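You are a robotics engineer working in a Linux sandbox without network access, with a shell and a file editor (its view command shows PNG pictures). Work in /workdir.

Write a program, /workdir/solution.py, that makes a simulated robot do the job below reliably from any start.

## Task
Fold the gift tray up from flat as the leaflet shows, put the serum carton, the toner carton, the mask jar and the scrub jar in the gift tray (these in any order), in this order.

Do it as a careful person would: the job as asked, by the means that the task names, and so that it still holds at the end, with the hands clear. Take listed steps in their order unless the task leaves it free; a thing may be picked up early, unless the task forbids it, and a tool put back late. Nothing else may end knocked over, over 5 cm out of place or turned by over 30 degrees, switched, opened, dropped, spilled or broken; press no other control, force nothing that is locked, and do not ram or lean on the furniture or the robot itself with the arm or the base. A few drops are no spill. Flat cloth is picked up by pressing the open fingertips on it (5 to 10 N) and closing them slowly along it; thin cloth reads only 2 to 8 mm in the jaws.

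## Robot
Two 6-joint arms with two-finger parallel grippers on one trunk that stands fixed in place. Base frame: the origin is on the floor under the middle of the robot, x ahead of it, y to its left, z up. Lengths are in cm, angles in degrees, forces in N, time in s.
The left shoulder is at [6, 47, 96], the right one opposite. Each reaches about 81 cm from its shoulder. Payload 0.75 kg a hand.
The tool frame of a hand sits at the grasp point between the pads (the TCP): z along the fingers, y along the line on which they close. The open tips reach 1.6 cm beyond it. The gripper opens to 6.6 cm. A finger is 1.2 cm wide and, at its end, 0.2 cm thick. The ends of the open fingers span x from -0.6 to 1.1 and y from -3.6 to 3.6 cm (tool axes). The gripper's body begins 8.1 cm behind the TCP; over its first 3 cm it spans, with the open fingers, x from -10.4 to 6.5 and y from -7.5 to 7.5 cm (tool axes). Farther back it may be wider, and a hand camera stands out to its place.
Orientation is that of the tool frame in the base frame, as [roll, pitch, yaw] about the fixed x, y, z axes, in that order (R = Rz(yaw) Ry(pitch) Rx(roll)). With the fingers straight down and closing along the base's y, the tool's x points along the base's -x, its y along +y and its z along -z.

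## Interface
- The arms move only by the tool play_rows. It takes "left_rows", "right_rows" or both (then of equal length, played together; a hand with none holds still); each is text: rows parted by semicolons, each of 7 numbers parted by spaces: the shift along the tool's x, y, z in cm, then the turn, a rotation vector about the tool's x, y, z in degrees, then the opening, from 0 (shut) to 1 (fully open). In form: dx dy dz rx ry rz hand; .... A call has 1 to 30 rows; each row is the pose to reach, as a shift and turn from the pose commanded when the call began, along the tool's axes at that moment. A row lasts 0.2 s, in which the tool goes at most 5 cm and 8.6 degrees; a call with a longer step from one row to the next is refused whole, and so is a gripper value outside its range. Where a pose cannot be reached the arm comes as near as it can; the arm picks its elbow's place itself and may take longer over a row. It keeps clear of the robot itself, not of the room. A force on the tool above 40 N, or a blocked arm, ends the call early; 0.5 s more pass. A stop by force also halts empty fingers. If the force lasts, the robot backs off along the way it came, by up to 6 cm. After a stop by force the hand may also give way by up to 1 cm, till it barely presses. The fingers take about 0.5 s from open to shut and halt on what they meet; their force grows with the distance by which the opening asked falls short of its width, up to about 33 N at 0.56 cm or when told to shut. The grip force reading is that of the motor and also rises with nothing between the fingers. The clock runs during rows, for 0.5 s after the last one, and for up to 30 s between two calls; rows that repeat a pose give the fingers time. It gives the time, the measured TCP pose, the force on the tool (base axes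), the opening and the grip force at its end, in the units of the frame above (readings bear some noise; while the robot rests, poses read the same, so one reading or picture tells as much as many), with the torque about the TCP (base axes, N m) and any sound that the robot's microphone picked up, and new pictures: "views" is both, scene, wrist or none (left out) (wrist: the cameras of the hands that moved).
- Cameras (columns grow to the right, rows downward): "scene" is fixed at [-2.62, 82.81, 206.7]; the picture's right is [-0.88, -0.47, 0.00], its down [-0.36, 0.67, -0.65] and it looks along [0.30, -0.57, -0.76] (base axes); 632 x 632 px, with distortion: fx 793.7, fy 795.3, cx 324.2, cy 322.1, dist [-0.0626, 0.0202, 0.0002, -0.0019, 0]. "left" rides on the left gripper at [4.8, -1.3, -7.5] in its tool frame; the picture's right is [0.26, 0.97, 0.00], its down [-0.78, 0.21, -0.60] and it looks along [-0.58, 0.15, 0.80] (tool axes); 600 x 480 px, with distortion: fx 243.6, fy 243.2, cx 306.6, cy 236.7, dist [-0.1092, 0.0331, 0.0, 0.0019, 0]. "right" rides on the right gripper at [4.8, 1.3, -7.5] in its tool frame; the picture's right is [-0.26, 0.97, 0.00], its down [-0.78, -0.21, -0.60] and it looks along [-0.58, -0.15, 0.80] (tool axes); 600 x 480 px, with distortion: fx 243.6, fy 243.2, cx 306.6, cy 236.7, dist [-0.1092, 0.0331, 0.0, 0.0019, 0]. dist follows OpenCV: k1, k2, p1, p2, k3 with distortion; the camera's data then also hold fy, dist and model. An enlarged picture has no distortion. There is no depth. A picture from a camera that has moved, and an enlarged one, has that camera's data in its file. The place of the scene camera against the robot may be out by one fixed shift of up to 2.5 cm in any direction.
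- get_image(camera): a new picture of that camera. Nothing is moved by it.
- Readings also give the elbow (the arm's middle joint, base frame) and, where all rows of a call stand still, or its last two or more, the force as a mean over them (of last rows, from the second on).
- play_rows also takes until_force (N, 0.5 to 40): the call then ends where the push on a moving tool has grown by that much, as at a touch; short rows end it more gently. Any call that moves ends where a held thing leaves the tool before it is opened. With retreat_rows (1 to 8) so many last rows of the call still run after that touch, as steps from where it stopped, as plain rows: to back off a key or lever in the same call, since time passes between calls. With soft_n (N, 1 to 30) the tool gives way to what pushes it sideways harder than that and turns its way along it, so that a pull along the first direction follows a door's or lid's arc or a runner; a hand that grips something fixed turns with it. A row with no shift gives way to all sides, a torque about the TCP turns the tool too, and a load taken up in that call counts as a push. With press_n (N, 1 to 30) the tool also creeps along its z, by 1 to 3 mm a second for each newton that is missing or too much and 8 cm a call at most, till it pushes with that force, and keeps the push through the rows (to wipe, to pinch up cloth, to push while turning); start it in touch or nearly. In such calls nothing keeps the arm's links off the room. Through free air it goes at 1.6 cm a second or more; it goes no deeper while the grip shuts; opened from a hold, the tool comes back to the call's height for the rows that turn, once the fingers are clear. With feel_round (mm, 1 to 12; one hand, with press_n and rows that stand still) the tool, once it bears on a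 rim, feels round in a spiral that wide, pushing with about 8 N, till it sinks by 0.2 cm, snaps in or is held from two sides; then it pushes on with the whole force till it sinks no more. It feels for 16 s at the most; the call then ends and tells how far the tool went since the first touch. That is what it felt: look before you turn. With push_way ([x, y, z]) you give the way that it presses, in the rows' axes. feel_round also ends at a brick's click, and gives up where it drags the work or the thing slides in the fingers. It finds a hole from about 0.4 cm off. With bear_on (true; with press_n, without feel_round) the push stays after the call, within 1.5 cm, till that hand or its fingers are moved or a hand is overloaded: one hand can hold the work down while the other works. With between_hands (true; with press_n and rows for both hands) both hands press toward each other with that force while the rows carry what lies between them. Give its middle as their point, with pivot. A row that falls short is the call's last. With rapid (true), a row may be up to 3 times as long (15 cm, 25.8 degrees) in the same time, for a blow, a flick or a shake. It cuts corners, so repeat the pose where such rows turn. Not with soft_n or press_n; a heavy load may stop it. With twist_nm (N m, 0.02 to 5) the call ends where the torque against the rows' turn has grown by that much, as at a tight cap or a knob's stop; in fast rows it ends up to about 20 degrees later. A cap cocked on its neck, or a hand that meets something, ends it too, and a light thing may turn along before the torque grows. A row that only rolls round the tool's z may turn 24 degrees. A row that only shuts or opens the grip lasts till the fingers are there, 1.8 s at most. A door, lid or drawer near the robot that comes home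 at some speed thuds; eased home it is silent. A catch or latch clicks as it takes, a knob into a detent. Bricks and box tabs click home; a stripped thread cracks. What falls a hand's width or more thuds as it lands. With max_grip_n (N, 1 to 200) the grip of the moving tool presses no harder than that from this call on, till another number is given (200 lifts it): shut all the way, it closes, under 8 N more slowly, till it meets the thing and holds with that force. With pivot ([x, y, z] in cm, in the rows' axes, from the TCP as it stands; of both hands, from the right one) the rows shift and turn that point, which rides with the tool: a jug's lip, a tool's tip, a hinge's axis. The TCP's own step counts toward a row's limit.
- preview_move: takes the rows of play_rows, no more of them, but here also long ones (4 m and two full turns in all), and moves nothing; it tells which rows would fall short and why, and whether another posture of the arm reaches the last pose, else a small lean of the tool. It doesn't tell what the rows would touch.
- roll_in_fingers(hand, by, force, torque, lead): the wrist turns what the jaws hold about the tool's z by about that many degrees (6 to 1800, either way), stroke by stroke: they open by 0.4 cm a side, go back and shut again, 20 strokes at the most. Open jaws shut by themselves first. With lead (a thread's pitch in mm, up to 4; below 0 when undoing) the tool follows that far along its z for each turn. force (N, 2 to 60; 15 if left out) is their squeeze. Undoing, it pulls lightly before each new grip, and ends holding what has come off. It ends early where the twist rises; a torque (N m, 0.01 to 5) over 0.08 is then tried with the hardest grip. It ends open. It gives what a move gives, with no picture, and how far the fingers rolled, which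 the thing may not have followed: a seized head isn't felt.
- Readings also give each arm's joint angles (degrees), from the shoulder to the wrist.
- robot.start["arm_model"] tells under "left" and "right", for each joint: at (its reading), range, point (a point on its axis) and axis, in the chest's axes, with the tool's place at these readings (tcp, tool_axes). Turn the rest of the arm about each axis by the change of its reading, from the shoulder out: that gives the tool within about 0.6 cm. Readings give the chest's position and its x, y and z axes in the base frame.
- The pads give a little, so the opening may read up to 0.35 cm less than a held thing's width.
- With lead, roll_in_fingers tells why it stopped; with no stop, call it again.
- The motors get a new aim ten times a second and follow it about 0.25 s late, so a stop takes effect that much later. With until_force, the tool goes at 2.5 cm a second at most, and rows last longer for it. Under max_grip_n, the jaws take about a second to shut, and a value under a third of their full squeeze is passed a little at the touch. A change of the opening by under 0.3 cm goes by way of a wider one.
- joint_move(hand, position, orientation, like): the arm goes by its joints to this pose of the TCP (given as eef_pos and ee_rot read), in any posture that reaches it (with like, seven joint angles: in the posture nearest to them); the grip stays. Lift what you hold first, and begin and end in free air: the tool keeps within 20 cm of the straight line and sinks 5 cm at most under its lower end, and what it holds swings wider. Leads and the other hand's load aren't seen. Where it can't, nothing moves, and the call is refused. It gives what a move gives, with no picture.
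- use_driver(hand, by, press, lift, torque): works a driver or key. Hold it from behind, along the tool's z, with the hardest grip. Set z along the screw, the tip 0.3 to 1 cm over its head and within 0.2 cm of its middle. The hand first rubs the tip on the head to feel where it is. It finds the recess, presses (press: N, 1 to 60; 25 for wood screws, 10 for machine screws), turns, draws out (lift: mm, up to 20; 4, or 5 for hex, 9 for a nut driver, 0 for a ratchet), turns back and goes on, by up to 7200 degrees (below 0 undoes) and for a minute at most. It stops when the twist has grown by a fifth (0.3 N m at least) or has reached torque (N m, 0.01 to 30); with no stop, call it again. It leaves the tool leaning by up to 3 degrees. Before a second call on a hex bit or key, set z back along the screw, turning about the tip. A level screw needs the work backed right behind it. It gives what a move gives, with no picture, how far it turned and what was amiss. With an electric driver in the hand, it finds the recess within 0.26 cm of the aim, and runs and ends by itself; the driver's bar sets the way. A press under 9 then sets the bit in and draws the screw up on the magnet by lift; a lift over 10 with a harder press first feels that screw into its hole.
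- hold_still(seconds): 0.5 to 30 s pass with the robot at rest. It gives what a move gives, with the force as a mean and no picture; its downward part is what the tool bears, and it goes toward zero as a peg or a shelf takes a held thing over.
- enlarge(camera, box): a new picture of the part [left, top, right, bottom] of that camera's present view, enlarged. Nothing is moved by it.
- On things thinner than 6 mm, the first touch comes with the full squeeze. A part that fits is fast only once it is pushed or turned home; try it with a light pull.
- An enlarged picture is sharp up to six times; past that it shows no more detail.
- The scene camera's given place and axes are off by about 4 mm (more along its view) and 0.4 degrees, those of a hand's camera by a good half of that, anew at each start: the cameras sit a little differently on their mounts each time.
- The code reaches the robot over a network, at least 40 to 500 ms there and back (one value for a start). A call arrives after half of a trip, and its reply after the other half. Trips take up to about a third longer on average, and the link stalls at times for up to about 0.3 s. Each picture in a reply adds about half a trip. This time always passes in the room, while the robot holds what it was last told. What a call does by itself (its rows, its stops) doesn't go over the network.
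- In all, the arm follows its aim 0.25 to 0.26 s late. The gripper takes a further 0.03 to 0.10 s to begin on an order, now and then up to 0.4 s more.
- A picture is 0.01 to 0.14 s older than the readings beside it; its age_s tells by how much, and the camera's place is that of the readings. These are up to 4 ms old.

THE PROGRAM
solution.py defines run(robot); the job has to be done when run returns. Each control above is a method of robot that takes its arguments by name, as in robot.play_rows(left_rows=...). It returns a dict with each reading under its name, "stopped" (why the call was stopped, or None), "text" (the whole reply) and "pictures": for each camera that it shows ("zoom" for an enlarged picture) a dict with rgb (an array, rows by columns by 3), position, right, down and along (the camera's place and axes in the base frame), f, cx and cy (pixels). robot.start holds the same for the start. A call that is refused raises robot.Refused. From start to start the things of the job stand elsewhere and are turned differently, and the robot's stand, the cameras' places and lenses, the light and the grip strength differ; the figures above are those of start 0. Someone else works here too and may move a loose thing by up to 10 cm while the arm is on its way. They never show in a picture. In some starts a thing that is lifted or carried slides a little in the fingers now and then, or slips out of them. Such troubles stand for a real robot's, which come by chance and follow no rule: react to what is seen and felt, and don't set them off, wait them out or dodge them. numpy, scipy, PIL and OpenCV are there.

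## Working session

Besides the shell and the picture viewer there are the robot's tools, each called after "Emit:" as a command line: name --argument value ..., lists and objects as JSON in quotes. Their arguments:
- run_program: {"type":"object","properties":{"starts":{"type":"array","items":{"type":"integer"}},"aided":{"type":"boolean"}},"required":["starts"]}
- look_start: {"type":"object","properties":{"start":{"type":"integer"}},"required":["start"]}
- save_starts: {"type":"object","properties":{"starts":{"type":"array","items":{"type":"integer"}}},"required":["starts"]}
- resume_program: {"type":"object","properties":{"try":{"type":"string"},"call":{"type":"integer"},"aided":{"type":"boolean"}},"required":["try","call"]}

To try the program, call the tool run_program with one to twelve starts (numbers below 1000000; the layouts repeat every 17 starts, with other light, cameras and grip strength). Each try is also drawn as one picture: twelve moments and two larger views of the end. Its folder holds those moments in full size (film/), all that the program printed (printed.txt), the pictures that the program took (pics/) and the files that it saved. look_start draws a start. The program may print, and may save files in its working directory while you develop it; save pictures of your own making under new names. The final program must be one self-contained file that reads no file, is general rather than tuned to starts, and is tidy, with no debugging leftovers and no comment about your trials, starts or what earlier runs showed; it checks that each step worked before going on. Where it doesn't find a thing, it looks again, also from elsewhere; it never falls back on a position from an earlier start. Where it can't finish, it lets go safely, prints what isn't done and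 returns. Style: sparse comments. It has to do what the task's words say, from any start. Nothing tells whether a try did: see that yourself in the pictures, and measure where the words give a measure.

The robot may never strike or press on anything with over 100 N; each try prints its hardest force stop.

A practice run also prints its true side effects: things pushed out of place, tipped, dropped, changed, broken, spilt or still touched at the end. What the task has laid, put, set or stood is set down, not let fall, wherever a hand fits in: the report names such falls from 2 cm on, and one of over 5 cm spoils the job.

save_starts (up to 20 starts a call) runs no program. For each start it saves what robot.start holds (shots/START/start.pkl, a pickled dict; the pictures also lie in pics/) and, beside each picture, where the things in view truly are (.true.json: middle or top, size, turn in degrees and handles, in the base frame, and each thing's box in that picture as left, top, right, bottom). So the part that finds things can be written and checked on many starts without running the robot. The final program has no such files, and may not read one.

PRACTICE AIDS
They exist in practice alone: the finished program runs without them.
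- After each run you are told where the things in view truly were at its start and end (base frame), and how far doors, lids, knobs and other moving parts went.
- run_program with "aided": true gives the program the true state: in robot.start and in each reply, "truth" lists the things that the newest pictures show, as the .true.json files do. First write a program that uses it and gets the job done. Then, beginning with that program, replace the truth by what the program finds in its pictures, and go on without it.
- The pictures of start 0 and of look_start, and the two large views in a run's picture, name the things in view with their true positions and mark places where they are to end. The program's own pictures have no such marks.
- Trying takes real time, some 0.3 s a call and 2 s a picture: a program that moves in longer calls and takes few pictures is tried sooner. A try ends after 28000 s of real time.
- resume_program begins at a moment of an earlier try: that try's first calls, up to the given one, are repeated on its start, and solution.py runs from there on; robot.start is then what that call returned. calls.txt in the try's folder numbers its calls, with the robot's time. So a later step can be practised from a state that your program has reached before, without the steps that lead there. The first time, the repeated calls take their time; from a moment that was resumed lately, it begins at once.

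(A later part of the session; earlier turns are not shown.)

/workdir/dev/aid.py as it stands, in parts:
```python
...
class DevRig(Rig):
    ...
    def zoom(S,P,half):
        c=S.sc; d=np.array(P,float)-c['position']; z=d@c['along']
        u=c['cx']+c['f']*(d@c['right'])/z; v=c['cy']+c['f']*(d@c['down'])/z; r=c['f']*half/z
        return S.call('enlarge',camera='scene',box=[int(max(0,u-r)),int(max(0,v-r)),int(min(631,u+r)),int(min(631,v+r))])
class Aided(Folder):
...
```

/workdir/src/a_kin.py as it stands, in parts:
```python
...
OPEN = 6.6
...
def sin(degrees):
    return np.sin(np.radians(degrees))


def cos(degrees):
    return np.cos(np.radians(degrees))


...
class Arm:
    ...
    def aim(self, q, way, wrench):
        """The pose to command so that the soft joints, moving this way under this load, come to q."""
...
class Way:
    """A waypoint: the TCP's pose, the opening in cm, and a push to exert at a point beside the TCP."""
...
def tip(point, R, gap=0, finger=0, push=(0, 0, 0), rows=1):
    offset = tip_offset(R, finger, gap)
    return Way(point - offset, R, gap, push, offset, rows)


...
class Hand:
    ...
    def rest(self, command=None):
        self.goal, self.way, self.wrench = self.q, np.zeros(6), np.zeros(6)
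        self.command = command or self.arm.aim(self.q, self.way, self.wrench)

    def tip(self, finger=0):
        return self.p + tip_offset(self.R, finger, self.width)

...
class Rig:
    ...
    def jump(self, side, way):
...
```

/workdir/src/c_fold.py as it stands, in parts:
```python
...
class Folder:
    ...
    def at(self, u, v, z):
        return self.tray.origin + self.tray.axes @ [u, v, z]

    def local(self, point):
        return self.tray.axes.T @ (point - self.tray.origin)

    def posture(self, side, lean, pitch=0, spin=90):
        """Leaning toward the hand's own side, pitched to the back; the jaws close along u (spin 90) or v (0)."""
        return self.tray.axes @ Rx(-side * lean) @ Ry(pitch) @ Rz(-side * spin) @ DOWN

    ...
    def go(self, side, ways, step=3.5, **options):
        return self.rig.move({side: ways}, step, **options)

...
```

```bash
cd /workdir; tail -3 runs/035_start16/calls.txt | cut -c1-80; head -16 runs/035_start16/printed.txt | cut -c1-160
cat > dev/e19.py <<'E'
def run(robot):
    S=Aided(robot); side=-1
    S.rig.jump(side,S.tip(0,side*21,9,S.posture(side,15,0,0),3,side)) if 0 else None
    def way(v,z,lean,gap,push=(0,0),rows=1): return S.tip(0,side*v,z,S.posture(side,lean,0,0),gap,side,(0,-side*push[0],push[1]),rows)
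    H=S.rig.hands[side]; H.rest((H.p,H.R)); H.gap=1.4
    S.go(side,[way(17,3,15,3.5),way(19.5,4.5,15,5),way(20,8,15,5),way(22.5,7,20,0),way(22.5,3,20,0)],1.2)
    def on(a,r,gap,F=3,lean=20,rows=1): return way(18.1+r*cos(a)+0.2*sin(a),0.4+r*sin(a)-0.2*cos(a),lean,gap,(F*sin(a),F*cos(a)),rows)
    S.go(side,[on(a,4,0) for a in (60,75,90,105,120)],0.7)
    S.go(side,[on(135,3.8,0)],0.7)
    S.go(side,[on(150,3.6,0)],0.7)
    S.go(side,[on(165,3.4,0,5)],0.7)
    S.go(side,[on(178,3.2,0,8,rows=3)],0.7); S.rig.zoom(S.at(0,side*14,2),12)
    S.go(side,[on(178,1.5,0,8,rows=3)],0.7)
    S.go(side,[on(a,3.5,0,0) for a in (150,120,90,70)]+[way(21,8,20,0)],1.2); S.rig.zoom(S.at(0,side*14,2),12)
E
./mk2 dev/e19.py
```

```text
81 178.3 s play_rows
82 179.8 s play_rows
83 182.0 s play_rows
[1] run l [-10.1   7.    7.6][-3.5  7.   7.6] e[ 0.1 -0.  -0.4] F[ 6. -8. -2.] q5=54 bw=79 fw=82 lfe=101 rbe=91 rfe=98 T44.1,-9.2,-1
[3] hold r [-0.  -7.   2.5] e[-0. -0. -0.] F[1. 1. 1.] q5=39 bw=79 fw=82 lfe=101 rbe=91 rfe=96 T44.0,-9.2,-2
[4] hold r [-0.2 -7.4  0.5] e[-0.2 -0.3  0.2] F[-9. -7. 20.] q5=38 bw=79 fw=82 lfe=101 rbe=91 rfe=96 T44.0,-9.2,-2
[5] hold r [-0.3 -7.4  0.5] e[-0.1  0.   0. ] F[ 6.  8. 12.] q5=36 bw=79 fw=82 lfe=101 rbe=91 rfe=96 T44.0,-9.2,-2
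[6] fold_ear l [11.1 10.2  2.4] e[ 0.5 -0.1  0.8] F[-6.  5.  8.] q5=46 bw=79 fw=82 lbe=-22 lfe=101 rbe=91 rfe=96 T44.0,-9.3,-2
[7] fold_ear l [ 5.7 15.7  1.1][10.6 16.2  1.9] e[ 0.5  0.5 -0.5] F[ 9. -5. -3.] q5=36 bw=79 fw=82 lbe=48 lfe=101 rbe=91 rfe=96 T44.0,-9.3,-2
[8] fold_ear l [4.7 8.2 1. ][10.6  8.8  1.9] e[ 0.1  0.2 -0.6] F[-7.  8.  2.] q5=43 bw=78 fw=82 lbe=150 lfe=101 rbe=91 rfe=96 T44.0,-9.3,-2
[9] fold_ear l [6.5 8.2 1.4][7.6 8.3 1.5] e[ 0.2  0.2 -0.3] F[ 4. -1.  0.] q5=42 bw=92 fw=82 lbe=172 lfe=101 rbe=91 rfe=96 T44.0,-9.3,-2
[10] fold_ear l [2.8 7.1 7.4][9.3 7.6 8.4] e[ 0.   0.1 -0.6] F[ 8. -8. -2.] q5=48 bw=75 fw=82 lbe=93 lfe=101 rbe=91 rfe=96 T43.9,-9.3,-2
[11] let_go r [-0.5 -7.5  8.8] e[-0.1 -0.  -0.2] F[-1.  0. -3.] q5=47 bw=75 fw=82 lbe=93 lfe=101 rbe=91 rfe=95 T43.9,-9.3,-2
[12] park l [ 0.  13.9 12.8] e[ 0.  -0.1 -0.2] F[ 7. -7. -0.] q5=63 bw=75 fw=82 lbe=93 lfe=101 rbe=91 rfe=95 T43.9,-9.3,-2
[12] park r [ -0.  -14.   12.9] e[-0.   0.  -0.1] F[ 7.  4. -2.] q5=55 bw=75 fw=82 lbe=93 lfe=101 rbe=91 rfe=95 T43.9,-9.3,-2
[15] hold l [-0.1  2.   2.3] e[-0.1  0.  -0.2] F[-0.  1.  1.] q5=42 bw=75 fw=82 lbe=93 lfe=101 rbe=91 rfe=95 T43.9,-9.3,-2
[16] hold l [-0.3  2.3  0.3] e[-0.3  0.3  0. ] F[-7. 11. 14.] q5=40 bw=75 fw=82 lbe=93 lfe=101 rbe=91 rfe=95 T43.9,-9.3,-2
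[17] hold l [-0.7  2.7  0.3] e[-0.3  0.4 -0.2] F[ 12. -15.  15.] q5=40 bw=75 fw=82 lbe=93 lfe=101 rbe=91 rfe=95 T43.9,-9.3,-2
[18] run r [  0.2 -24.3   2.6][  0.2 -17.9   3.7] e[ 0.2 -0.   0.1] F[ 0. -1.  1.] q5=42 bw=75 fw=82 lbe=93 lfe=101 rbe=91 rfe=95 T43.9,-9.3,-2
```

Emit:
resume_program --try "035_start16" --call 83 --aided true

```text
start 16: the program ran to its end; ended at 198 s after 10 calls; force stops 1, the hardest at 41 N; side effects: gift tray is still touched; picture: runs/036_start16/film.png
truly, at the start (base frame, cm): gift tray middle [43.8, -9.3, 74.9], turned -89.0 degrees; serum carton middle [41.3, 32.9, 75.7], turned -177.0 degrees; gift tray inside top [44.2, -9.3, 75.1], turned -89.0 degrees; toner carton middle [60.9, -30.5, 76.5], turned -88.0 degrees; mask jar middle [31.8, 21.2, 76.8], turned 28.0 degrees; scrub jar middle [61.0, -40.9, 76.8], turned 49.0 degrees; gift tray left front ear middle [34.1, 6.0, 74.9], turned to 0.0 degrees (shut 90.0, open 0.0); gift tray left inner wall middle [43.6, 11.6, 74.9], turned to 0.0 degrees (shut 90.0, open 0.0); gift tray left wall top middle [43.6, 8.7, 74.9], turned to 0.0 degrees (shut 90.0, open 0.0); gift tray left outer wall middle [43.7, 5.9, 74.9], turned to 0.0 degrees (shut 90.0, open 0.0); gift tray front wall middle [34.1, -9.4, 74.9], turned to 0.0 degrees (shut 90.0, open 0.0); gift tray right front ear middle [34.4, -24.8, 74.9], turned to 0.0 degrees (shut 90.0, open 0.0); gift tray left back ear middle [53.3, 6.2, 74.9], turned to 0.0 degrees (shut 90.0, open 0.0); gift tray right outer wall middle [44.0, -24.4, 74.9], turned to 0.0 degrees (shut 90.0, open 0.0); blue work board middle [45.8, -9.3, 74.4], turned -89.0 degrees; gift tray right wall top middle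 [44.0, -27.3, 74.9], turned to 0.0 degrees (shut 90.0, open 0.0)
truly, at the end (base frame, cm): gift tray middle [43.8, -8.8, 74.9], turned -91.0 degrees; serum carton middle [41.3, 32.9, 75.7], turned -177.0 degrees; gift tray inside top [44.2, -8.8, 75.1], turned -91.0 degrees; toner carton middle [60.8, -30.6, 76.5], turned -88.0 degrees; mask jar middle [31.8, 21.1, 76.8], turned 28.0 degrees; scrub jar middle [60.9, -41.0, 76.8], turned 49.0 degrees; blue work board middle [45.8, -9.3, 74.4], turned -89.0 degrees; gift tray front wall middle [36.3, -8.7, 77.5], turned to 81.8 degrees (shut 90.0, open 0.0); gift tray right inner wall middle [43.5, -26.8, 77.7], turned to 87.1 degrees (shut 90.0, open 0.0); gift tray back wall middle [51.6, -8.9, 77.4], turned to 76.0 degrees (shut 90.0, open 0.0); gift tray left front ear middle [39.6, 2.9, 77.8], turned to 100.6 degrees (shut 90.0, open 0.0); gift tray right wall top middle [43.5, -26.8, 75.1], turned to 8.5 degrees (shut 90.0, open 0.0); gift tray left back ear middle [48.7, 3.2, 78.1], turned to 92.9 degrees (shut 90.0, open 0.0); gift tray right outer wall middle [43.6, -23.9, 75.0], turned to 1.2 degrees (shut 90.0, open 0.0); gift tray right back ear middle [48.3, -21.1, 78.1], turned to 90.4 degrees (shut 90.0, open 0.0); gift tray right front ear middle [39.3, -20.6, 77.8], turned to 95.5 degrees (shut 90.0, open 0.0)
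truly, parts that move: gift tray left front ear turns from 90 (shut) to 0 (open) degrees: 0 at the start, 0 to 172 on the way, 100.6 at the end; gift tray left inner wall turns from 90 (shut) to 0 (open) degrees: 0 at the start, 0 to 0 on the way, -0 at the end; gift tray left wall top turns from 90 (shut) to 0 (open) degrees: 0 at the start, 0 to 0 on the way, -0 at the end; gift tray left outer wall turns from 90 (shut) to 0 (open) degrees: 0 at the start, 0 to 0.3 on the way, 0.1 at the end; gift tray front wall turns from 90 (shut) to 0 (open) degrees: 0 at the start, 0 to 85.6 on the way, 81.8 at the end; gift tray right front ear turns from 90 (shut) to 0 (open) degrees: 0 at the start, 0 to 98.3 on the way, 95.5 at the end; gift tray left back ear turns from 90 (shut) to 0 (open) degrees: 0 at the start, -22.4 to 172 on the way, 92.9 at the end; gift tray right outer wall turns from 90 (shut) to 0 (open) degrees: 0 at the start, -0.1 to 9.8 on the way, 1.2 at the end
[1] run r [  0.6 -22.1   3.6] e[0.5 0.3 0.6] F[1. 1. 3.] q5=41 bw=76 fw=82 lbe=93 lfe=101 rbe=90 rfe=96 riw=65 rwt=8 T43.8,-8.9,-1
[2] run r [  0.3 -15.5   4.6] e[0.2 0.7 0.6] F[-5. -4.  2.] q5=41 bw=76 fw=82 lbe=93 lfe=101 rbe=90 rfe=96 riw=111 row=6 rwt=14 T43.8,-8.9,-1
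[3] run r [  0.3 -14.9   3.8] e[0.3 0.6 0.6] F[-5. -4.  3.] q5=40 bw=76 fw=82 lbe=93 lfe=101 rbe=90 rfe=96 riw=123 row=3 rwt=15 T43.8,-8.8,-1
[4] run r [  0.3 -14.6   3. ] e[0.3 0.5 0.6] F[-5. -2.  4.] q5=39 bw=76 fw=82 lbe=93 lfe=101 rbe=90 rfe=96 riw=134 rwt=16 T43.8,-8.8,-1
[5] run r [  0.3 -14.2   2. ] e[0.3 0.6 0.5] F[-4. -2.  4.] q5=38 bw=76 fw=82 lbe=93 lfe=101 rbe=90 rfe=96 riw=147 rwt=15 T43.8,-8.8,-1
[6] run r [  0.4 -14.4   1.1] e[0.4 0.5 0.4] F[0. 2. 7.] q5=37 bw=76 fw=82 lbe=93 lfe=101 rbe=90 rfe=96 riw=154 rwt=21 T43.8,-8.8,-1
[8] run r [  0.2 -16.    1.1] e[0.2 0.6 0.5] F[4. 4. 2.] q5=37 bw=76 fw=82 lbe=93 lfe=101 rbe=90 rfe=96 riw=154 rwt=17 T43.8,-8.9,-1
[9] run r [  0.3 -20.7   8.5] e[0.3 0.3 0.5] F[ 0. -1. -3.] q5=48 bw=76 fw=82 lbe=93 lfe=101 rbe=90 rfe=96 riw=87 rwt=8 T43.8,-8.8,-1
```

```bash
cd /workdir; cat >> dev/aid.py <<'E'
def resync(S,side,holding=False):
    H=S.rig.hands[side]
    if not holding:
        S.rig.jump(side,Way(H.p+[0,0,0.5],H.R,H.gap))
E
cat > dev/e20.py <<'E'
def run(robot):
    S=Aided(robot); side=-1; resync(S,side)
    def way(v,z,lean,gap,push=(0,0),rows=1,f=side): return S.tip(0,side*v,z,S.posture(side,lean,0,0),gap,f,(0,-side*push[0],push[1]),rows)
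    S.go(side,[way(24.3,7,10,OPEN),way(24.3,2.5,10,OPEN)]); S.go(side,[way(24.3,-0.2,10,OPEN,(0,-3))],0.8)
    floor=S.local(S.rig.hands[side].tip(side))[2]
    S.go(side,[way(23.15,floor,10,OPEN,(3,-3)),way(23.15,floor,10,OPEN,(7,-3))],1)
    def arc(a,F): return way(17.7+5.45*cos(a),floor+5.45*sin(a),10,OPEN,(F,1.5))
    S.go(side,[arc(a,7) for a in range(4,25,4)],0.5)
    def ramp(a,below,lean,F): return way(12.55+10.5*cos(a)-below*sin(lean),0.1+10.5*sin(a)-below*cos(lean),lean,OPEN,(F,1))
    S.go(side,[ramp(14,0.4,18,5),ramp(16,0.9,26,4),ramp(18,1.4,34,3)],0.5)
    S.go(side,[ramp(25,2,40,2),ramp(35,2.5,40,2),ramp(45,2.5,40,2)],0.8)
    def on(a,r,lean,gap=OPEN,f=side,F=1.5): return way(12.55+r*cos(a)+0.2*sin(a),0.15+r*sin(a)-0.2*cos(a),lean,gap,(F*sin(a),F*cos(a)),f=f)
    S.go(side,[on(55,7.5,38),on(70,7,32),on(85,7,25)],0.8); S.rig.zoom(S.at(0,side*13,3),12)
    S.go(side,[on(60,8,25,F=0),on(35,9,25,F=0),way(25,5,25,OPEN),way(27,12,20,OPEN)],1.5)
    S.go(side,[way(24,12,20,0),way(24,6,20,0)])
    S.go(side,[on(45,8.5,25,0),on(60,8.3,25,0),on(75,8.3,25,0),on(88,8.3,25,0)],0.8)
    inn=lambda v,z,lean,gap,push=(0,0),rows=1: way(v,z,lean,gap,push,rows,-side)
    S.go(side,[inn(11.6,8.3,25,2,(2,0)),inn(10.4,7.8,25,4,(2,-2))],0.6)
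    S.go(side,[inn(9.5,6.7,22,5,(1,-3))],0.6)
    S.go(side,[inn(9.1,5.6,20,4.8,(0,-3))],0.6); S.rig.zoom(S.at(0,side*13,3),12)
E
./mk2 dev/e20.py
```

```text
(no output)
```

Emit:
resume_program --try "035_start16" --call 76 --aided true

```text
start 16: the program ran to its end; ended at 198 s after 16 calls; force stops 0; side effects: gift tray is still touched; gift tray right inner is still touched; picture: runs/037_start16/film.png
truly, at the start (base frame, cm): gift tray middle [43.8, -9.3, 74.9], turned -89.0 degrees; serum carton middle [41.3, 32.9, 75.7], turned -177.0 degrees; gift tray inside top [44.2, -9.3, 75.1], turned -89.0 degrees; toner carton middle [60.9, -30.5, 76.5], turned -88.0 degrees; mask jar middle [31.8, 21.2, 76.8], turned 28.0 degrees; scrub jar middle [61.0, -40.9, 76.8], turned 49.0 degrees; gift tray left front ear middle [34.1, 6.0, 74.9], turned to 0.0 degrees (shut 90.0, open 0.0); gift tray left inner wall middle [43.6, 11.6, 74.9], turned to 0.0 degrees (shut 90.0, open 0.0); gift tray left wall top middle [43.6, 8.7, 74.9], turned to 0.0 degrees (shut 90.0, open 0.0); gift tray left outer wall middle [43.7, 5.9, 74.9], turned to 0.0 degrees (shut 90.0, open 0.0); gift tray front wall middle [34.1, -9.4, 74.9], turned to 0.0 degrees (shut 90.0, open 0.0); gift tray right front ear middle [34.4, -24.8, 74.9], turned to 0.0 degrees (shut 90.0, open 0.0); gift tray left back ear middle [53.3, 6.2, 74.9], turned to 0.0 degrees (shut 90.0, open 0.0); gift tray right outer wall middle [44.0, -24.4, 74.9], turned to 0.0 degrees (shut 90.0, open 0.0); blue work board middle [45.8, -9.3, 74.4], turned -89.0 degrees; gift tray right wall top middle [44.0, -27.3, 74.9], turned to 0.0 degrees (shut 90.0, open 0.0)
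truly, at the end (base frame, cm): gift tray middle [43.7, -8.8, 74.9], turned -91.0 degrees; serum carton middle [41.3, 32.9, 75.7], turned -177.0 degrees; gift tray inside top [44.1, -8.8, 75.1], turned -91.0 degrees; toner carton middle [60.8, -30.5, 76.5], turned -88.0 degrees; mask jar middle [31.8, 21.2, 76.8], turned 28.0 degrees; scrub jar middle [60.9, -40.9, 76.8], turned 49.0 degrees; gift tray right wall top middle [43.4, -20.8, 80.1], turned to 70.0 degrees (shut 90.0, open 0.0); gift tray right inner wall middle [43.5, -18.0, 80.4], turned to 14.3 degrees (shut 90.0, open 0.0); gift tray right outer wall middle [43.4, -21.3, 77.5], turned to 92.7 degrees (shut 90.0, open 0.0); blue work board middle [45.8, -9.3, 74.4], turned -89.0 degrees; gift tray right back ear middle [48.0, -20.2, 77.8], turned to 108.1 degrees (shut 90.0, open 0.0); gift tray right front ear middle [38.9, -19.9, 77.8], turned to 108.4 degrees (shut 90.0, open 0.0); gift tray front wall middle [36.2, -8.7, 77.5], turned to 81.2 degrees (shut 90.0, open 0.0); gift tray back wall middle [51.3, -9.0, 77.5], turned to 81.0 degrees (shut 90.0, open 0.0); gift tray left front ear middle [39.6, 2.9, 77.8], turned to 100.7 degrees (shut 90.0, open 0.0); gift tray left back ear middle [48.4, 3.2, 77.8], turned to 93.0 degrees (shut 90.0, open 0.0)
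truly, parts that move: gift tray left front ear turns from 90 (shut) to 0 (open) degrees: 0 at the start, 0 to 172 on the way, 100.7 at the end; gift tray left inner wall turns from 90 (shut) to 0 (open) degrees: 0 at the start, 0 to 0 on the way, -0 at the end; gift tray left wall top turns from 90 (shut) to 0 (open) degrees: 0 at the start, 0 to 0 on the way, -0 at the end; gift tray left outer wall turns from 90 (shut) to 0 (open) degrees: 0 at the start, 0 to 0.3 on the way, 0.3 at the end; gift tray front wall turns from 90 (shut) to 0 (open) degrees: 0 at the start, 0 to 85.6 on the way, 81.2 at the end; gift tray right front ear turns from 90 (shut) to 0 (open) degrees: 0 at the start, 0 to 123.3 on the way, 108.4 at the end; gift tray left back ear turns from 90 (shut) to 0 (open) degrees: 0 at the start, -22.4 to 172 on the way, 93 at the end; gift tray right outer wall turns from 90 (shut) to 0 (open) degrees: 0 at the start, 0 to 93.8 on the way, 92.7 at the end
[2] run r [  0.  -24.3   2.7][  0.  -17.8   3.8] e[0.  0.  0.2] F[1. 0. 3.] q5=42 bw=76 fw=82 lbe=93 lfe=101 rbe=90 rfe=96 T43.8,-9.2,-2
[3] run r [ -0.1 -24.3   0. ][ -0.1 -17.8   1.1] e[-0.1 -0.   0.2] F[-2. -1. 12.] q5=39 bw=76 fw=82 lbe=93 lfe=101 rbe=90 rfe=96 T43.8,-9.2,-2
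[4] run r [ -0.1 -23.2   0.1][  0.3 -16.7   1.4] e[ 0.1 -0.1  0.2] F[ -7. -16.  11.] q5=39 bw=76 fw=82 lbe=93 lfe=101 rbe=90 rfe=96 T43.8,-9.1,-2
[5] run r [ -0.1 -22.6   2.1][  0.4 -16.2   3.5] e[ 0.1 -0.1  0. ] F[ -4. -14.  -0.] q5=42 bw=76 fw=82 lbe=93 lfe=101 rbe=90 rfe=96 riw=12 rwt=12 T43.8,-9.0,-1
[6] run r [  0.2 -21.2   2.6][  0.3 -15.8   6.4] e[0.2 0.5 0.4] F[ 2. -3.  3.] q5=44 bw=76 fw=82 lbe=93 lfe=101 rbe=90 rfe=96 riw=8 row=12 rwt=8 T43.8,-8.9,-1
[7] run r [ -0.  -18.    5.8][  0.1 -13.   10.2] e[0.1 0.3 0.3] F[-0. -2. -6.] q5=49 bw=76 fw=82 lbe=93 lfe=101 rbe=90 rfe=96 riw=6 row=40 rwt=7 T43.8,-8.9,-1
[8] run r [ -0.1 -13.    7.2][-0.  -7.1 10.1] e[-0.1  0.3  0.1] F[-6. -5.  1.] q5=45 bw=76 fw=82 lbe=93 lfe=101 rbe=90 rfe=96 riw=3 row=83 rwt=4 T43.7,-8.9,-1
[10] run r [ -0.  -26.8  11.9][ -0.  -20.7  14.1] e[-0.   0.1 -0.1] F[-2.  1. -3.] q5=56 bw=76 fw=82 lbe=93 lfe=101 rbe=90 rfe=96 row=40 T43.7,-8.9,-1
[11] run r [  0.  -23.9   6. ] e[0.  0.1 0.1] F[ 2. -1.  2.] q5=45 bw=76 fw=82 lbe=93 lfe=101 rbe=90 rfe=96 row=40 T43.7,-8.9,-1
[12] run r [ -0.1 -12.9   8.6] e[-0.1  0.1  0.1] F[-5. -4.  1.] q5=46 bw=76 fw=82 lbe=93 lfe=101 rbe=90 rfe=96 riw=4 row=84 rwt=5 T43.7,-8.8,-1
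[13] run r [  0.  -13.5   6.5][  0.1 -10.    8.2] e[0.1 0.4 0.4] F[-5. -4.  6.] q5=44 bw=76 fw=81 lbe=93 lfe=101 rbe=105 rfe=123 riw=13 row=94 rwt=26 T43.7,-8.8,-1
[14] run r [  0.1 -13.8   5.1][ 0.  -9.1  7. ] e[0.  0.4 0.3] F[-4. -3.  6.] q5=42 bw=76 fw=81 lbe=93 lfe=101 rbe=104 rfe=116 riw=12 row=93 rwt=53 T43.7,-8.8,-1
[15] run r [  0.1 -13.4   4.3][ 0.  -8.8  6. ] e[0.  0.2 0.4] F[-4. -3.  8.] q5=42 bw=81 fw=81 lbe=93 lfe=101 rbe=108 rfe=108 riw=14 row=93 rwt=70 T43.7,-8.8,-1
```

```bash
cd /workdir; tail -2 runs/037_start16/calls.txt | cut -c1-60; ls runs/037_start16/pics; ./mont 500 2 runs/037_start16/pics/*zoom*.png
```

```text
91 197.2 s play_rows
92 197.3 s enlarge
114_zoom.json
114_zoom.png
122_zoom.json
122_zoom.png
```

View /tmp/m.png

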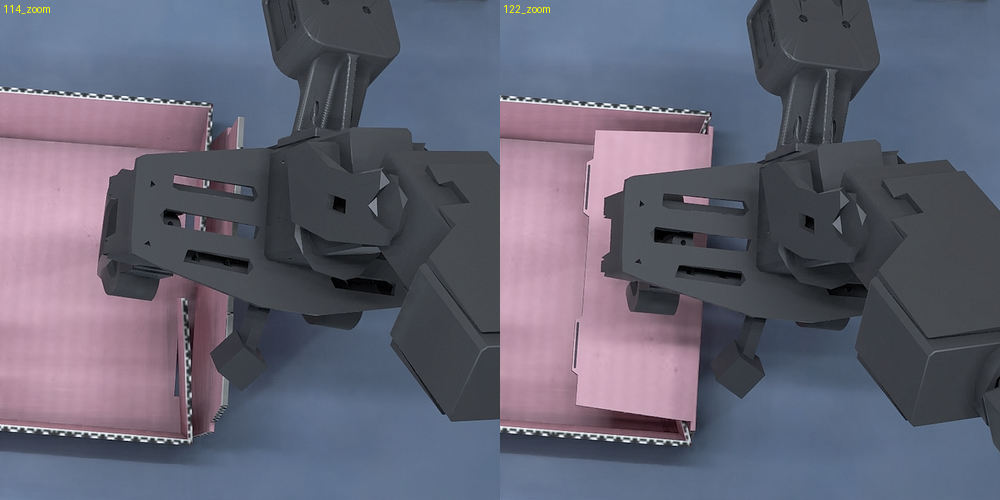

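```bash
cd /workdir; cat > dev/e21.py <<'E'
def run(robot):
    S=Aided(robot); side=-1; H=S.rig.hands[side]; H.rest(H.arm.aim(H.q,np.zeros(6),np.r_[0,0,-3.,0,0,0]))
    def way(v,z,lean,gap,push=(0,0),rows=1,f=side): return S.tip(0,side*v,z,S.posture(side,lean,0,0),gap,f,(0,-side*push[0],push[1]),rows)
    inn=lambda v,z,lean,gap,push=(0,0),rows=1: way(v,z,lean,gap,push,rows,-side)
    H.wrench=np.r_[0,0,-3.,0,0,0]
    for a in [(8.9,5.0,18,4.8,(0,-4)),(8.9,4.3,15,4.6,(-1,-4)),(9.1,3.6,12,4.2,(-1,-4)),(9.6,2.9,8,3.6,(-1,-3)),(10.3,2.4,4,2.8,(0,-2)),(11,2,2,2,(0,-1)),(11.6,1.8,0,1.2,(0,0),3),(11.9,1.8,0,0.7,(0,0),4)]:
        S.go(side,[inn(*a)],0.5)
    S.go(side,[inn(10.5,1.8,0,3.6,rows=3),inn(10.5,9,0,3.6)]); S.go(side,[inn(22,12,10,3.6)]); S.rig.zoom(S.at(0,side*12,3),12)
E
./mk2 dev/e21.py
```

```text
(no output)
```

Emit:
resume_program --try "037_start16" --call 92 --aided true

```text
start 16: the program crashed; ended at 200 s after 2 calls; force stops 1, the hardest at 40 N; side effects: gift tray is still touched; gift tray right inner is still touched; picture: runs/038_start16/film.png
truly, at the start (base frame, cm): gift tray middle [43.8, -9.3, 74.9], turned -89.0 degrees; serum carton middle [41.3, 32.9, 75.7], turned -177.0 degrees; gift tray inside top [44.2, -9.3, 75.1], turned -89.0 degrees; toner carton middle [60.9, -30.5, 76.5], turned -88.0 degrees; mask jar middle [31.8, 21.2, 76.8], turned 28.0 degrees; scrub jar middle [61.0, -40.9, 76.8], turned 49.0 degrees; gift tray left front ear middle [34.1, 6.0, 74.9], turned to 0.0 degrees (shut 90.0, open 0.0); gift tray left inner wall middle [43.6, 11.6, 74.9], turned to 0.0 degrees (shut 90.0, open 0.0); gift tray left wall top middle [43.6, 8.7, 74.9], turned to 0.0 degrees (shut 90.0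, open 0.0); gift tray left outer wall middle [43.7, 5.9, 74.9], turned to 0.0 degrees (shut 90.0, open 0.0); gift tray front wall middle [34.1, -9.4, 74.9], turned to 0.0 degrees (shut 90.0, open 0.0); gift tray right front ear middle [34.4, -24.8, 74.9], turned to 0.0 degrees (shut 90.0, open 0.0); gift tray left back ear middle [53.3, 6.2, 74.9], turned to 0.0 degrees (shut 90.0, open 0.0); gift tray right outer wall middle [44.0, -24.4, 74.9], turned to 0.0 degrees (shut 90.0, open 0.0); blue work board middle [45.8, -9.3, 74.4], turned -89.0 degrees; gift tray right wall top middle [44.0, -27.3, 74.9], turned to 0.0 degrees (shut 90.0, open 0.0)
truly, at the end (base frame, cm): gift tray middle [43.7, -8.8, 74.9], turned -91.0 degrees; serum carton middle [41.3, 32.9, 75.7], turned -177.0 degrees; gift tray inside top [44.1, -8.8, 75.1], turned -91.0 degrees; toner carton middle [60.8, -30.5, 76.5], turned -88.0 degrees; mask jar middle [31.8, 21.2, 76.8], turned 28.0 degrees; scrub jar middle [60.9, -40.9, 76.8], turned 49.0 degrees; gift tray right wall top middle [43.4, -20.9, 80.2], turned to 62.2 degrees (shut 90.0, open 0.0); gift tray right inner wall middle [43.5, -18.1, 80.0], turned to 33.1 degrees (shut 90.0, open 0.0); gift tray right outer wall middle [43.4, -21.3, 77.5], turned to 92.4 degrees (shut 90.0, open 0.0); blue work board middle [45.8, -9.3, 74.4], turned -89.0 degrees; gift tray right back ear middle [47.9, -20.2, 77.8], turned to 107.7 degrees (shut 90.0, open 0.0); gift tray right front ear middle [39.0, -19.9, 77.8], turned to 108.9 degrees (shut 90.0, open 0.0); gift tray front wall middle [36.2, -8.6, 77.5], turned to 82.3 degrees (shut 90.0, open 0.0); gift tray back wall middle [51.2, -9.0, 77.5], turned to 82.0 degrees (shut 90.0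, open 0.0); gift tray left front ear middle [39.6, 2.9, 77.8], turned to 100.7 degrees (shut 90.0, open 0.0); gift tray left back ear middle [48.3, 3.2, 77.8], turned to 93.0 degrees (shut 90.0, open 0.0)
truly, parts that move: gift tray left front ear turns from 90 (shut) to 0 (open) degrees: 0 at the start, 0 to 100.9 on the way, 100.7 at the end; gift tray left inner wall turns from 90 (shut) to 0 (open) degrees: 0 at the start, 0 to 0 on the way, 0 at the end; gift tray left wall top turns from 90 (shut) to 0 (open) degrees: 0 at the start, 0 to 0 on the way, -0 at the end; gift tray left outer wall turns from 90 (shut) to 0 (open) degrees: 0 at the start, 0 to 0.3 on the way, 0.3 at the end; gift tray front wall turns from 90 (shut) to 0 (open) degrees: 0 at the start, 0 to 82.3 on the way, 82.3 at the end; gift tray right front ear turns from 90 (shut) to 0 (open) degrees: 0 at the start, 0 to 121.6 on the way, 108.9 at the end; gift tray left back ear turns from 90 (shut) to 0 (open) degrees: 0 at the start, 0 to 93.2 on the way, 93 at the end; gift tray right outer wall turns from 90 (shut) to 0 (open) degrees: 0 at the start, 0 to 93.7 on the way, 92.4 at the end
[1] run r [  0.1 -13.8   4.1][ 0.1 -9.3  5.5] e[ 0.1 -0.3  0.6] F[-17. -13.  27.] q5=44 bw=82 fw=82 lbe=93 lfe=101 rbe=108 rfe=110 riw=34 row=93 rwt=61 T43.7,-8.8,-1
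   >> stopped in row 2 (right hand): the force on the tool passed its limit at 40 N (the readings are from after the stop); the commanded pose is now the measured one
[2] run r [  0.2 -13.6   4.4][ 0.1 -9.1  5.6] e[-0.   0.1 -0. ] F[ 1. -0.  3.] q5=45 bw=82 fw=82 lbe=93 lfe=101 rbe=108 rfe=109 riw=34 row=92 rwt=62 T43.7,-8.8,-1
Traceback (most recent call last):
  File "solution.py", line 503, in run
    S.go(side,[inn(*a)],0.5)
    ~~~~^^^^^^^^^^^^^^^^^^^^
  File "solution.py", line 279, in go
    return self.rig.move({side: ways}, step, **options)
           ~~~~~~~~~~~~~^^^^^^^^^^^^^^^^^^^^^^^^^^^^^^^
  File "solution.py", line 474, in move
    try: return Rig.move(S,ways,step,**o)
                ~~~~~~~~^^^^^^^^^^^^^^^^^
  File "solution.py", line 246, in move
    raise Trouble(reply['stopped'] or 'out of reach')
<run_path>.Trouble: stopped in row 2 (right hand): the force on the tool passed its limit at 40 N (the readings are from after the stop); the commanded pose is now the measured one
```

```bash
cd /workdir; grep -h "fw=1[45]\|fw=16\|bw=1[456]" runs/032_start16/printed.txt runs/033_start16/printed.txt | cut -c1-170; cat dev/e15.py | head -30
```

```text
[8] 140 l p[39.54 -4.02 79.7 ] e[0.02 0.09 0.01] F[-8.2  8.6  5.7] q5=43 bw=75 fw=140 lbe=-3 lfe=-15 rbe=-3 rfe=-15 T[43.4, -9.7, 74.9] -94.0
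[9] 145 10 l p[39.77 -4.06 79.3 ] e[ 0.01  0.07 -0.1 ] F[-12.7   4.4  10.1] q5=43 bw=75 fw=146 lbe=-3 lfe=-24 rbe=-3 rfe=-24 T[43.4, -9.7, 74.9] -94.0
[10] 150 15 l p[39.99 -4.08 78.95] e[ 0.01  0.06 -0.14] F[-14.9   2.   13.9] q5=42 bw=75 fw=151 lbe=-3 lfe=-42 rbe=-3 rfe=-42 T[43.4, -9.7, 74.9] -94.0
[11] 150 20 l p[40.26 -3.99 78.42] e[ 0.28  0.15 -0.67] F[-12.7  -2.9  10. ] q5=42 bw=75 fw=159 lbe=-3 lfe=-70 rbe=-3 rfe=-70 T[43.4, -9.7, 74.9] -94.0
[12] 152 25 l p[40.34 -3.96 78.24] e[ 0.29  0.19 -0.73] F[-16.3  -3.3  17. ] q5=42 bw=75 fw=161 lbe=-3 lfe=-77 rbe=-3 rfe=-77 T[43.4, -9.7, 74.9] -94.0
[13] 155 30 l p[40.36 -3.99 78.17] e[ 0.2   0.17 -0.6 ] F[-15.2  -6.   22.2] q5=42 bw=75 fw=161 lbe=-3 lfe=-79 rbe=-3 rfe=-79 T[43.4, -9.7, 74.9] -94.0
[14] 158 33 l p[40.37 -3.99 78.16] e[ 0.11  0.17 -0.41] F[-15.6  -4.9  25.2] q5=42 bw=75 fw=162 lbe=-3 lfe=-79 rbe=-3 rfe=-79 T[43.4, -9.7, 74.9] -94.0
[15] 161 36 l p[40.37 -4.   78.15] e[ 0.02  0.17 -0.21] F[-19.6  -0.4  30.4] q5=43 bw=75 fw=162 lbe=-3 lfe=-79 rbe=-3 rfe=-79 T[43.4, -9.7, 74.9] -94.0
def run(robot):
    S=X(robot); g=S.g; W=S.W
    for s in (1,-1): g.jump(NAME[s],W(0,s*14,14),S.ori(s,25,0))
    s,p,d=-1,1,-1
    R=S.ori(s,35,0)
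    S.go(s,[tip(W(2.5,s*5,9),R)]); S.hold(s,2.5,s*5,R); S.frame()
    R=S.ori(p,20,-10)
    def on(a,F,r=4.3,v=5):
        b=np.radians(a); n=np.array([-d*np.sin(b),0,np.cos(b)]); e=np.array([d*np.cos(b),0,np.sin(b)])
        return tip(W(*(np.array([d*7.15,p*v,0.15])+r*e-0.2*n)),R,push=S.Y@n*F)
    S.go(p,[tip(W(-10.5,p*5,8),R),tip(W(-10.5,p*5,4),R)])
    S.go(p,[on(a,3) for a in range(80,141,10)],step=1,tag='140')
    for a,F in ((145,10),(150,15),(150,20),(152,25),(155,30),(158,33),(161,36)):
        S.go(p,[on(a,F)],step=1,tag=f'{a} {F}'); print('    ',S.loc(tipof(S.H(p))))
    g.zoom(W(-5,0,2),20)
    S.go(p,[on(a,0) for a in (140,120,100,80)]+[tip(W(-9.5,p*5,8),R)],step=1,tag='back')
    g.zoom(W(-5,0,2),20)
```

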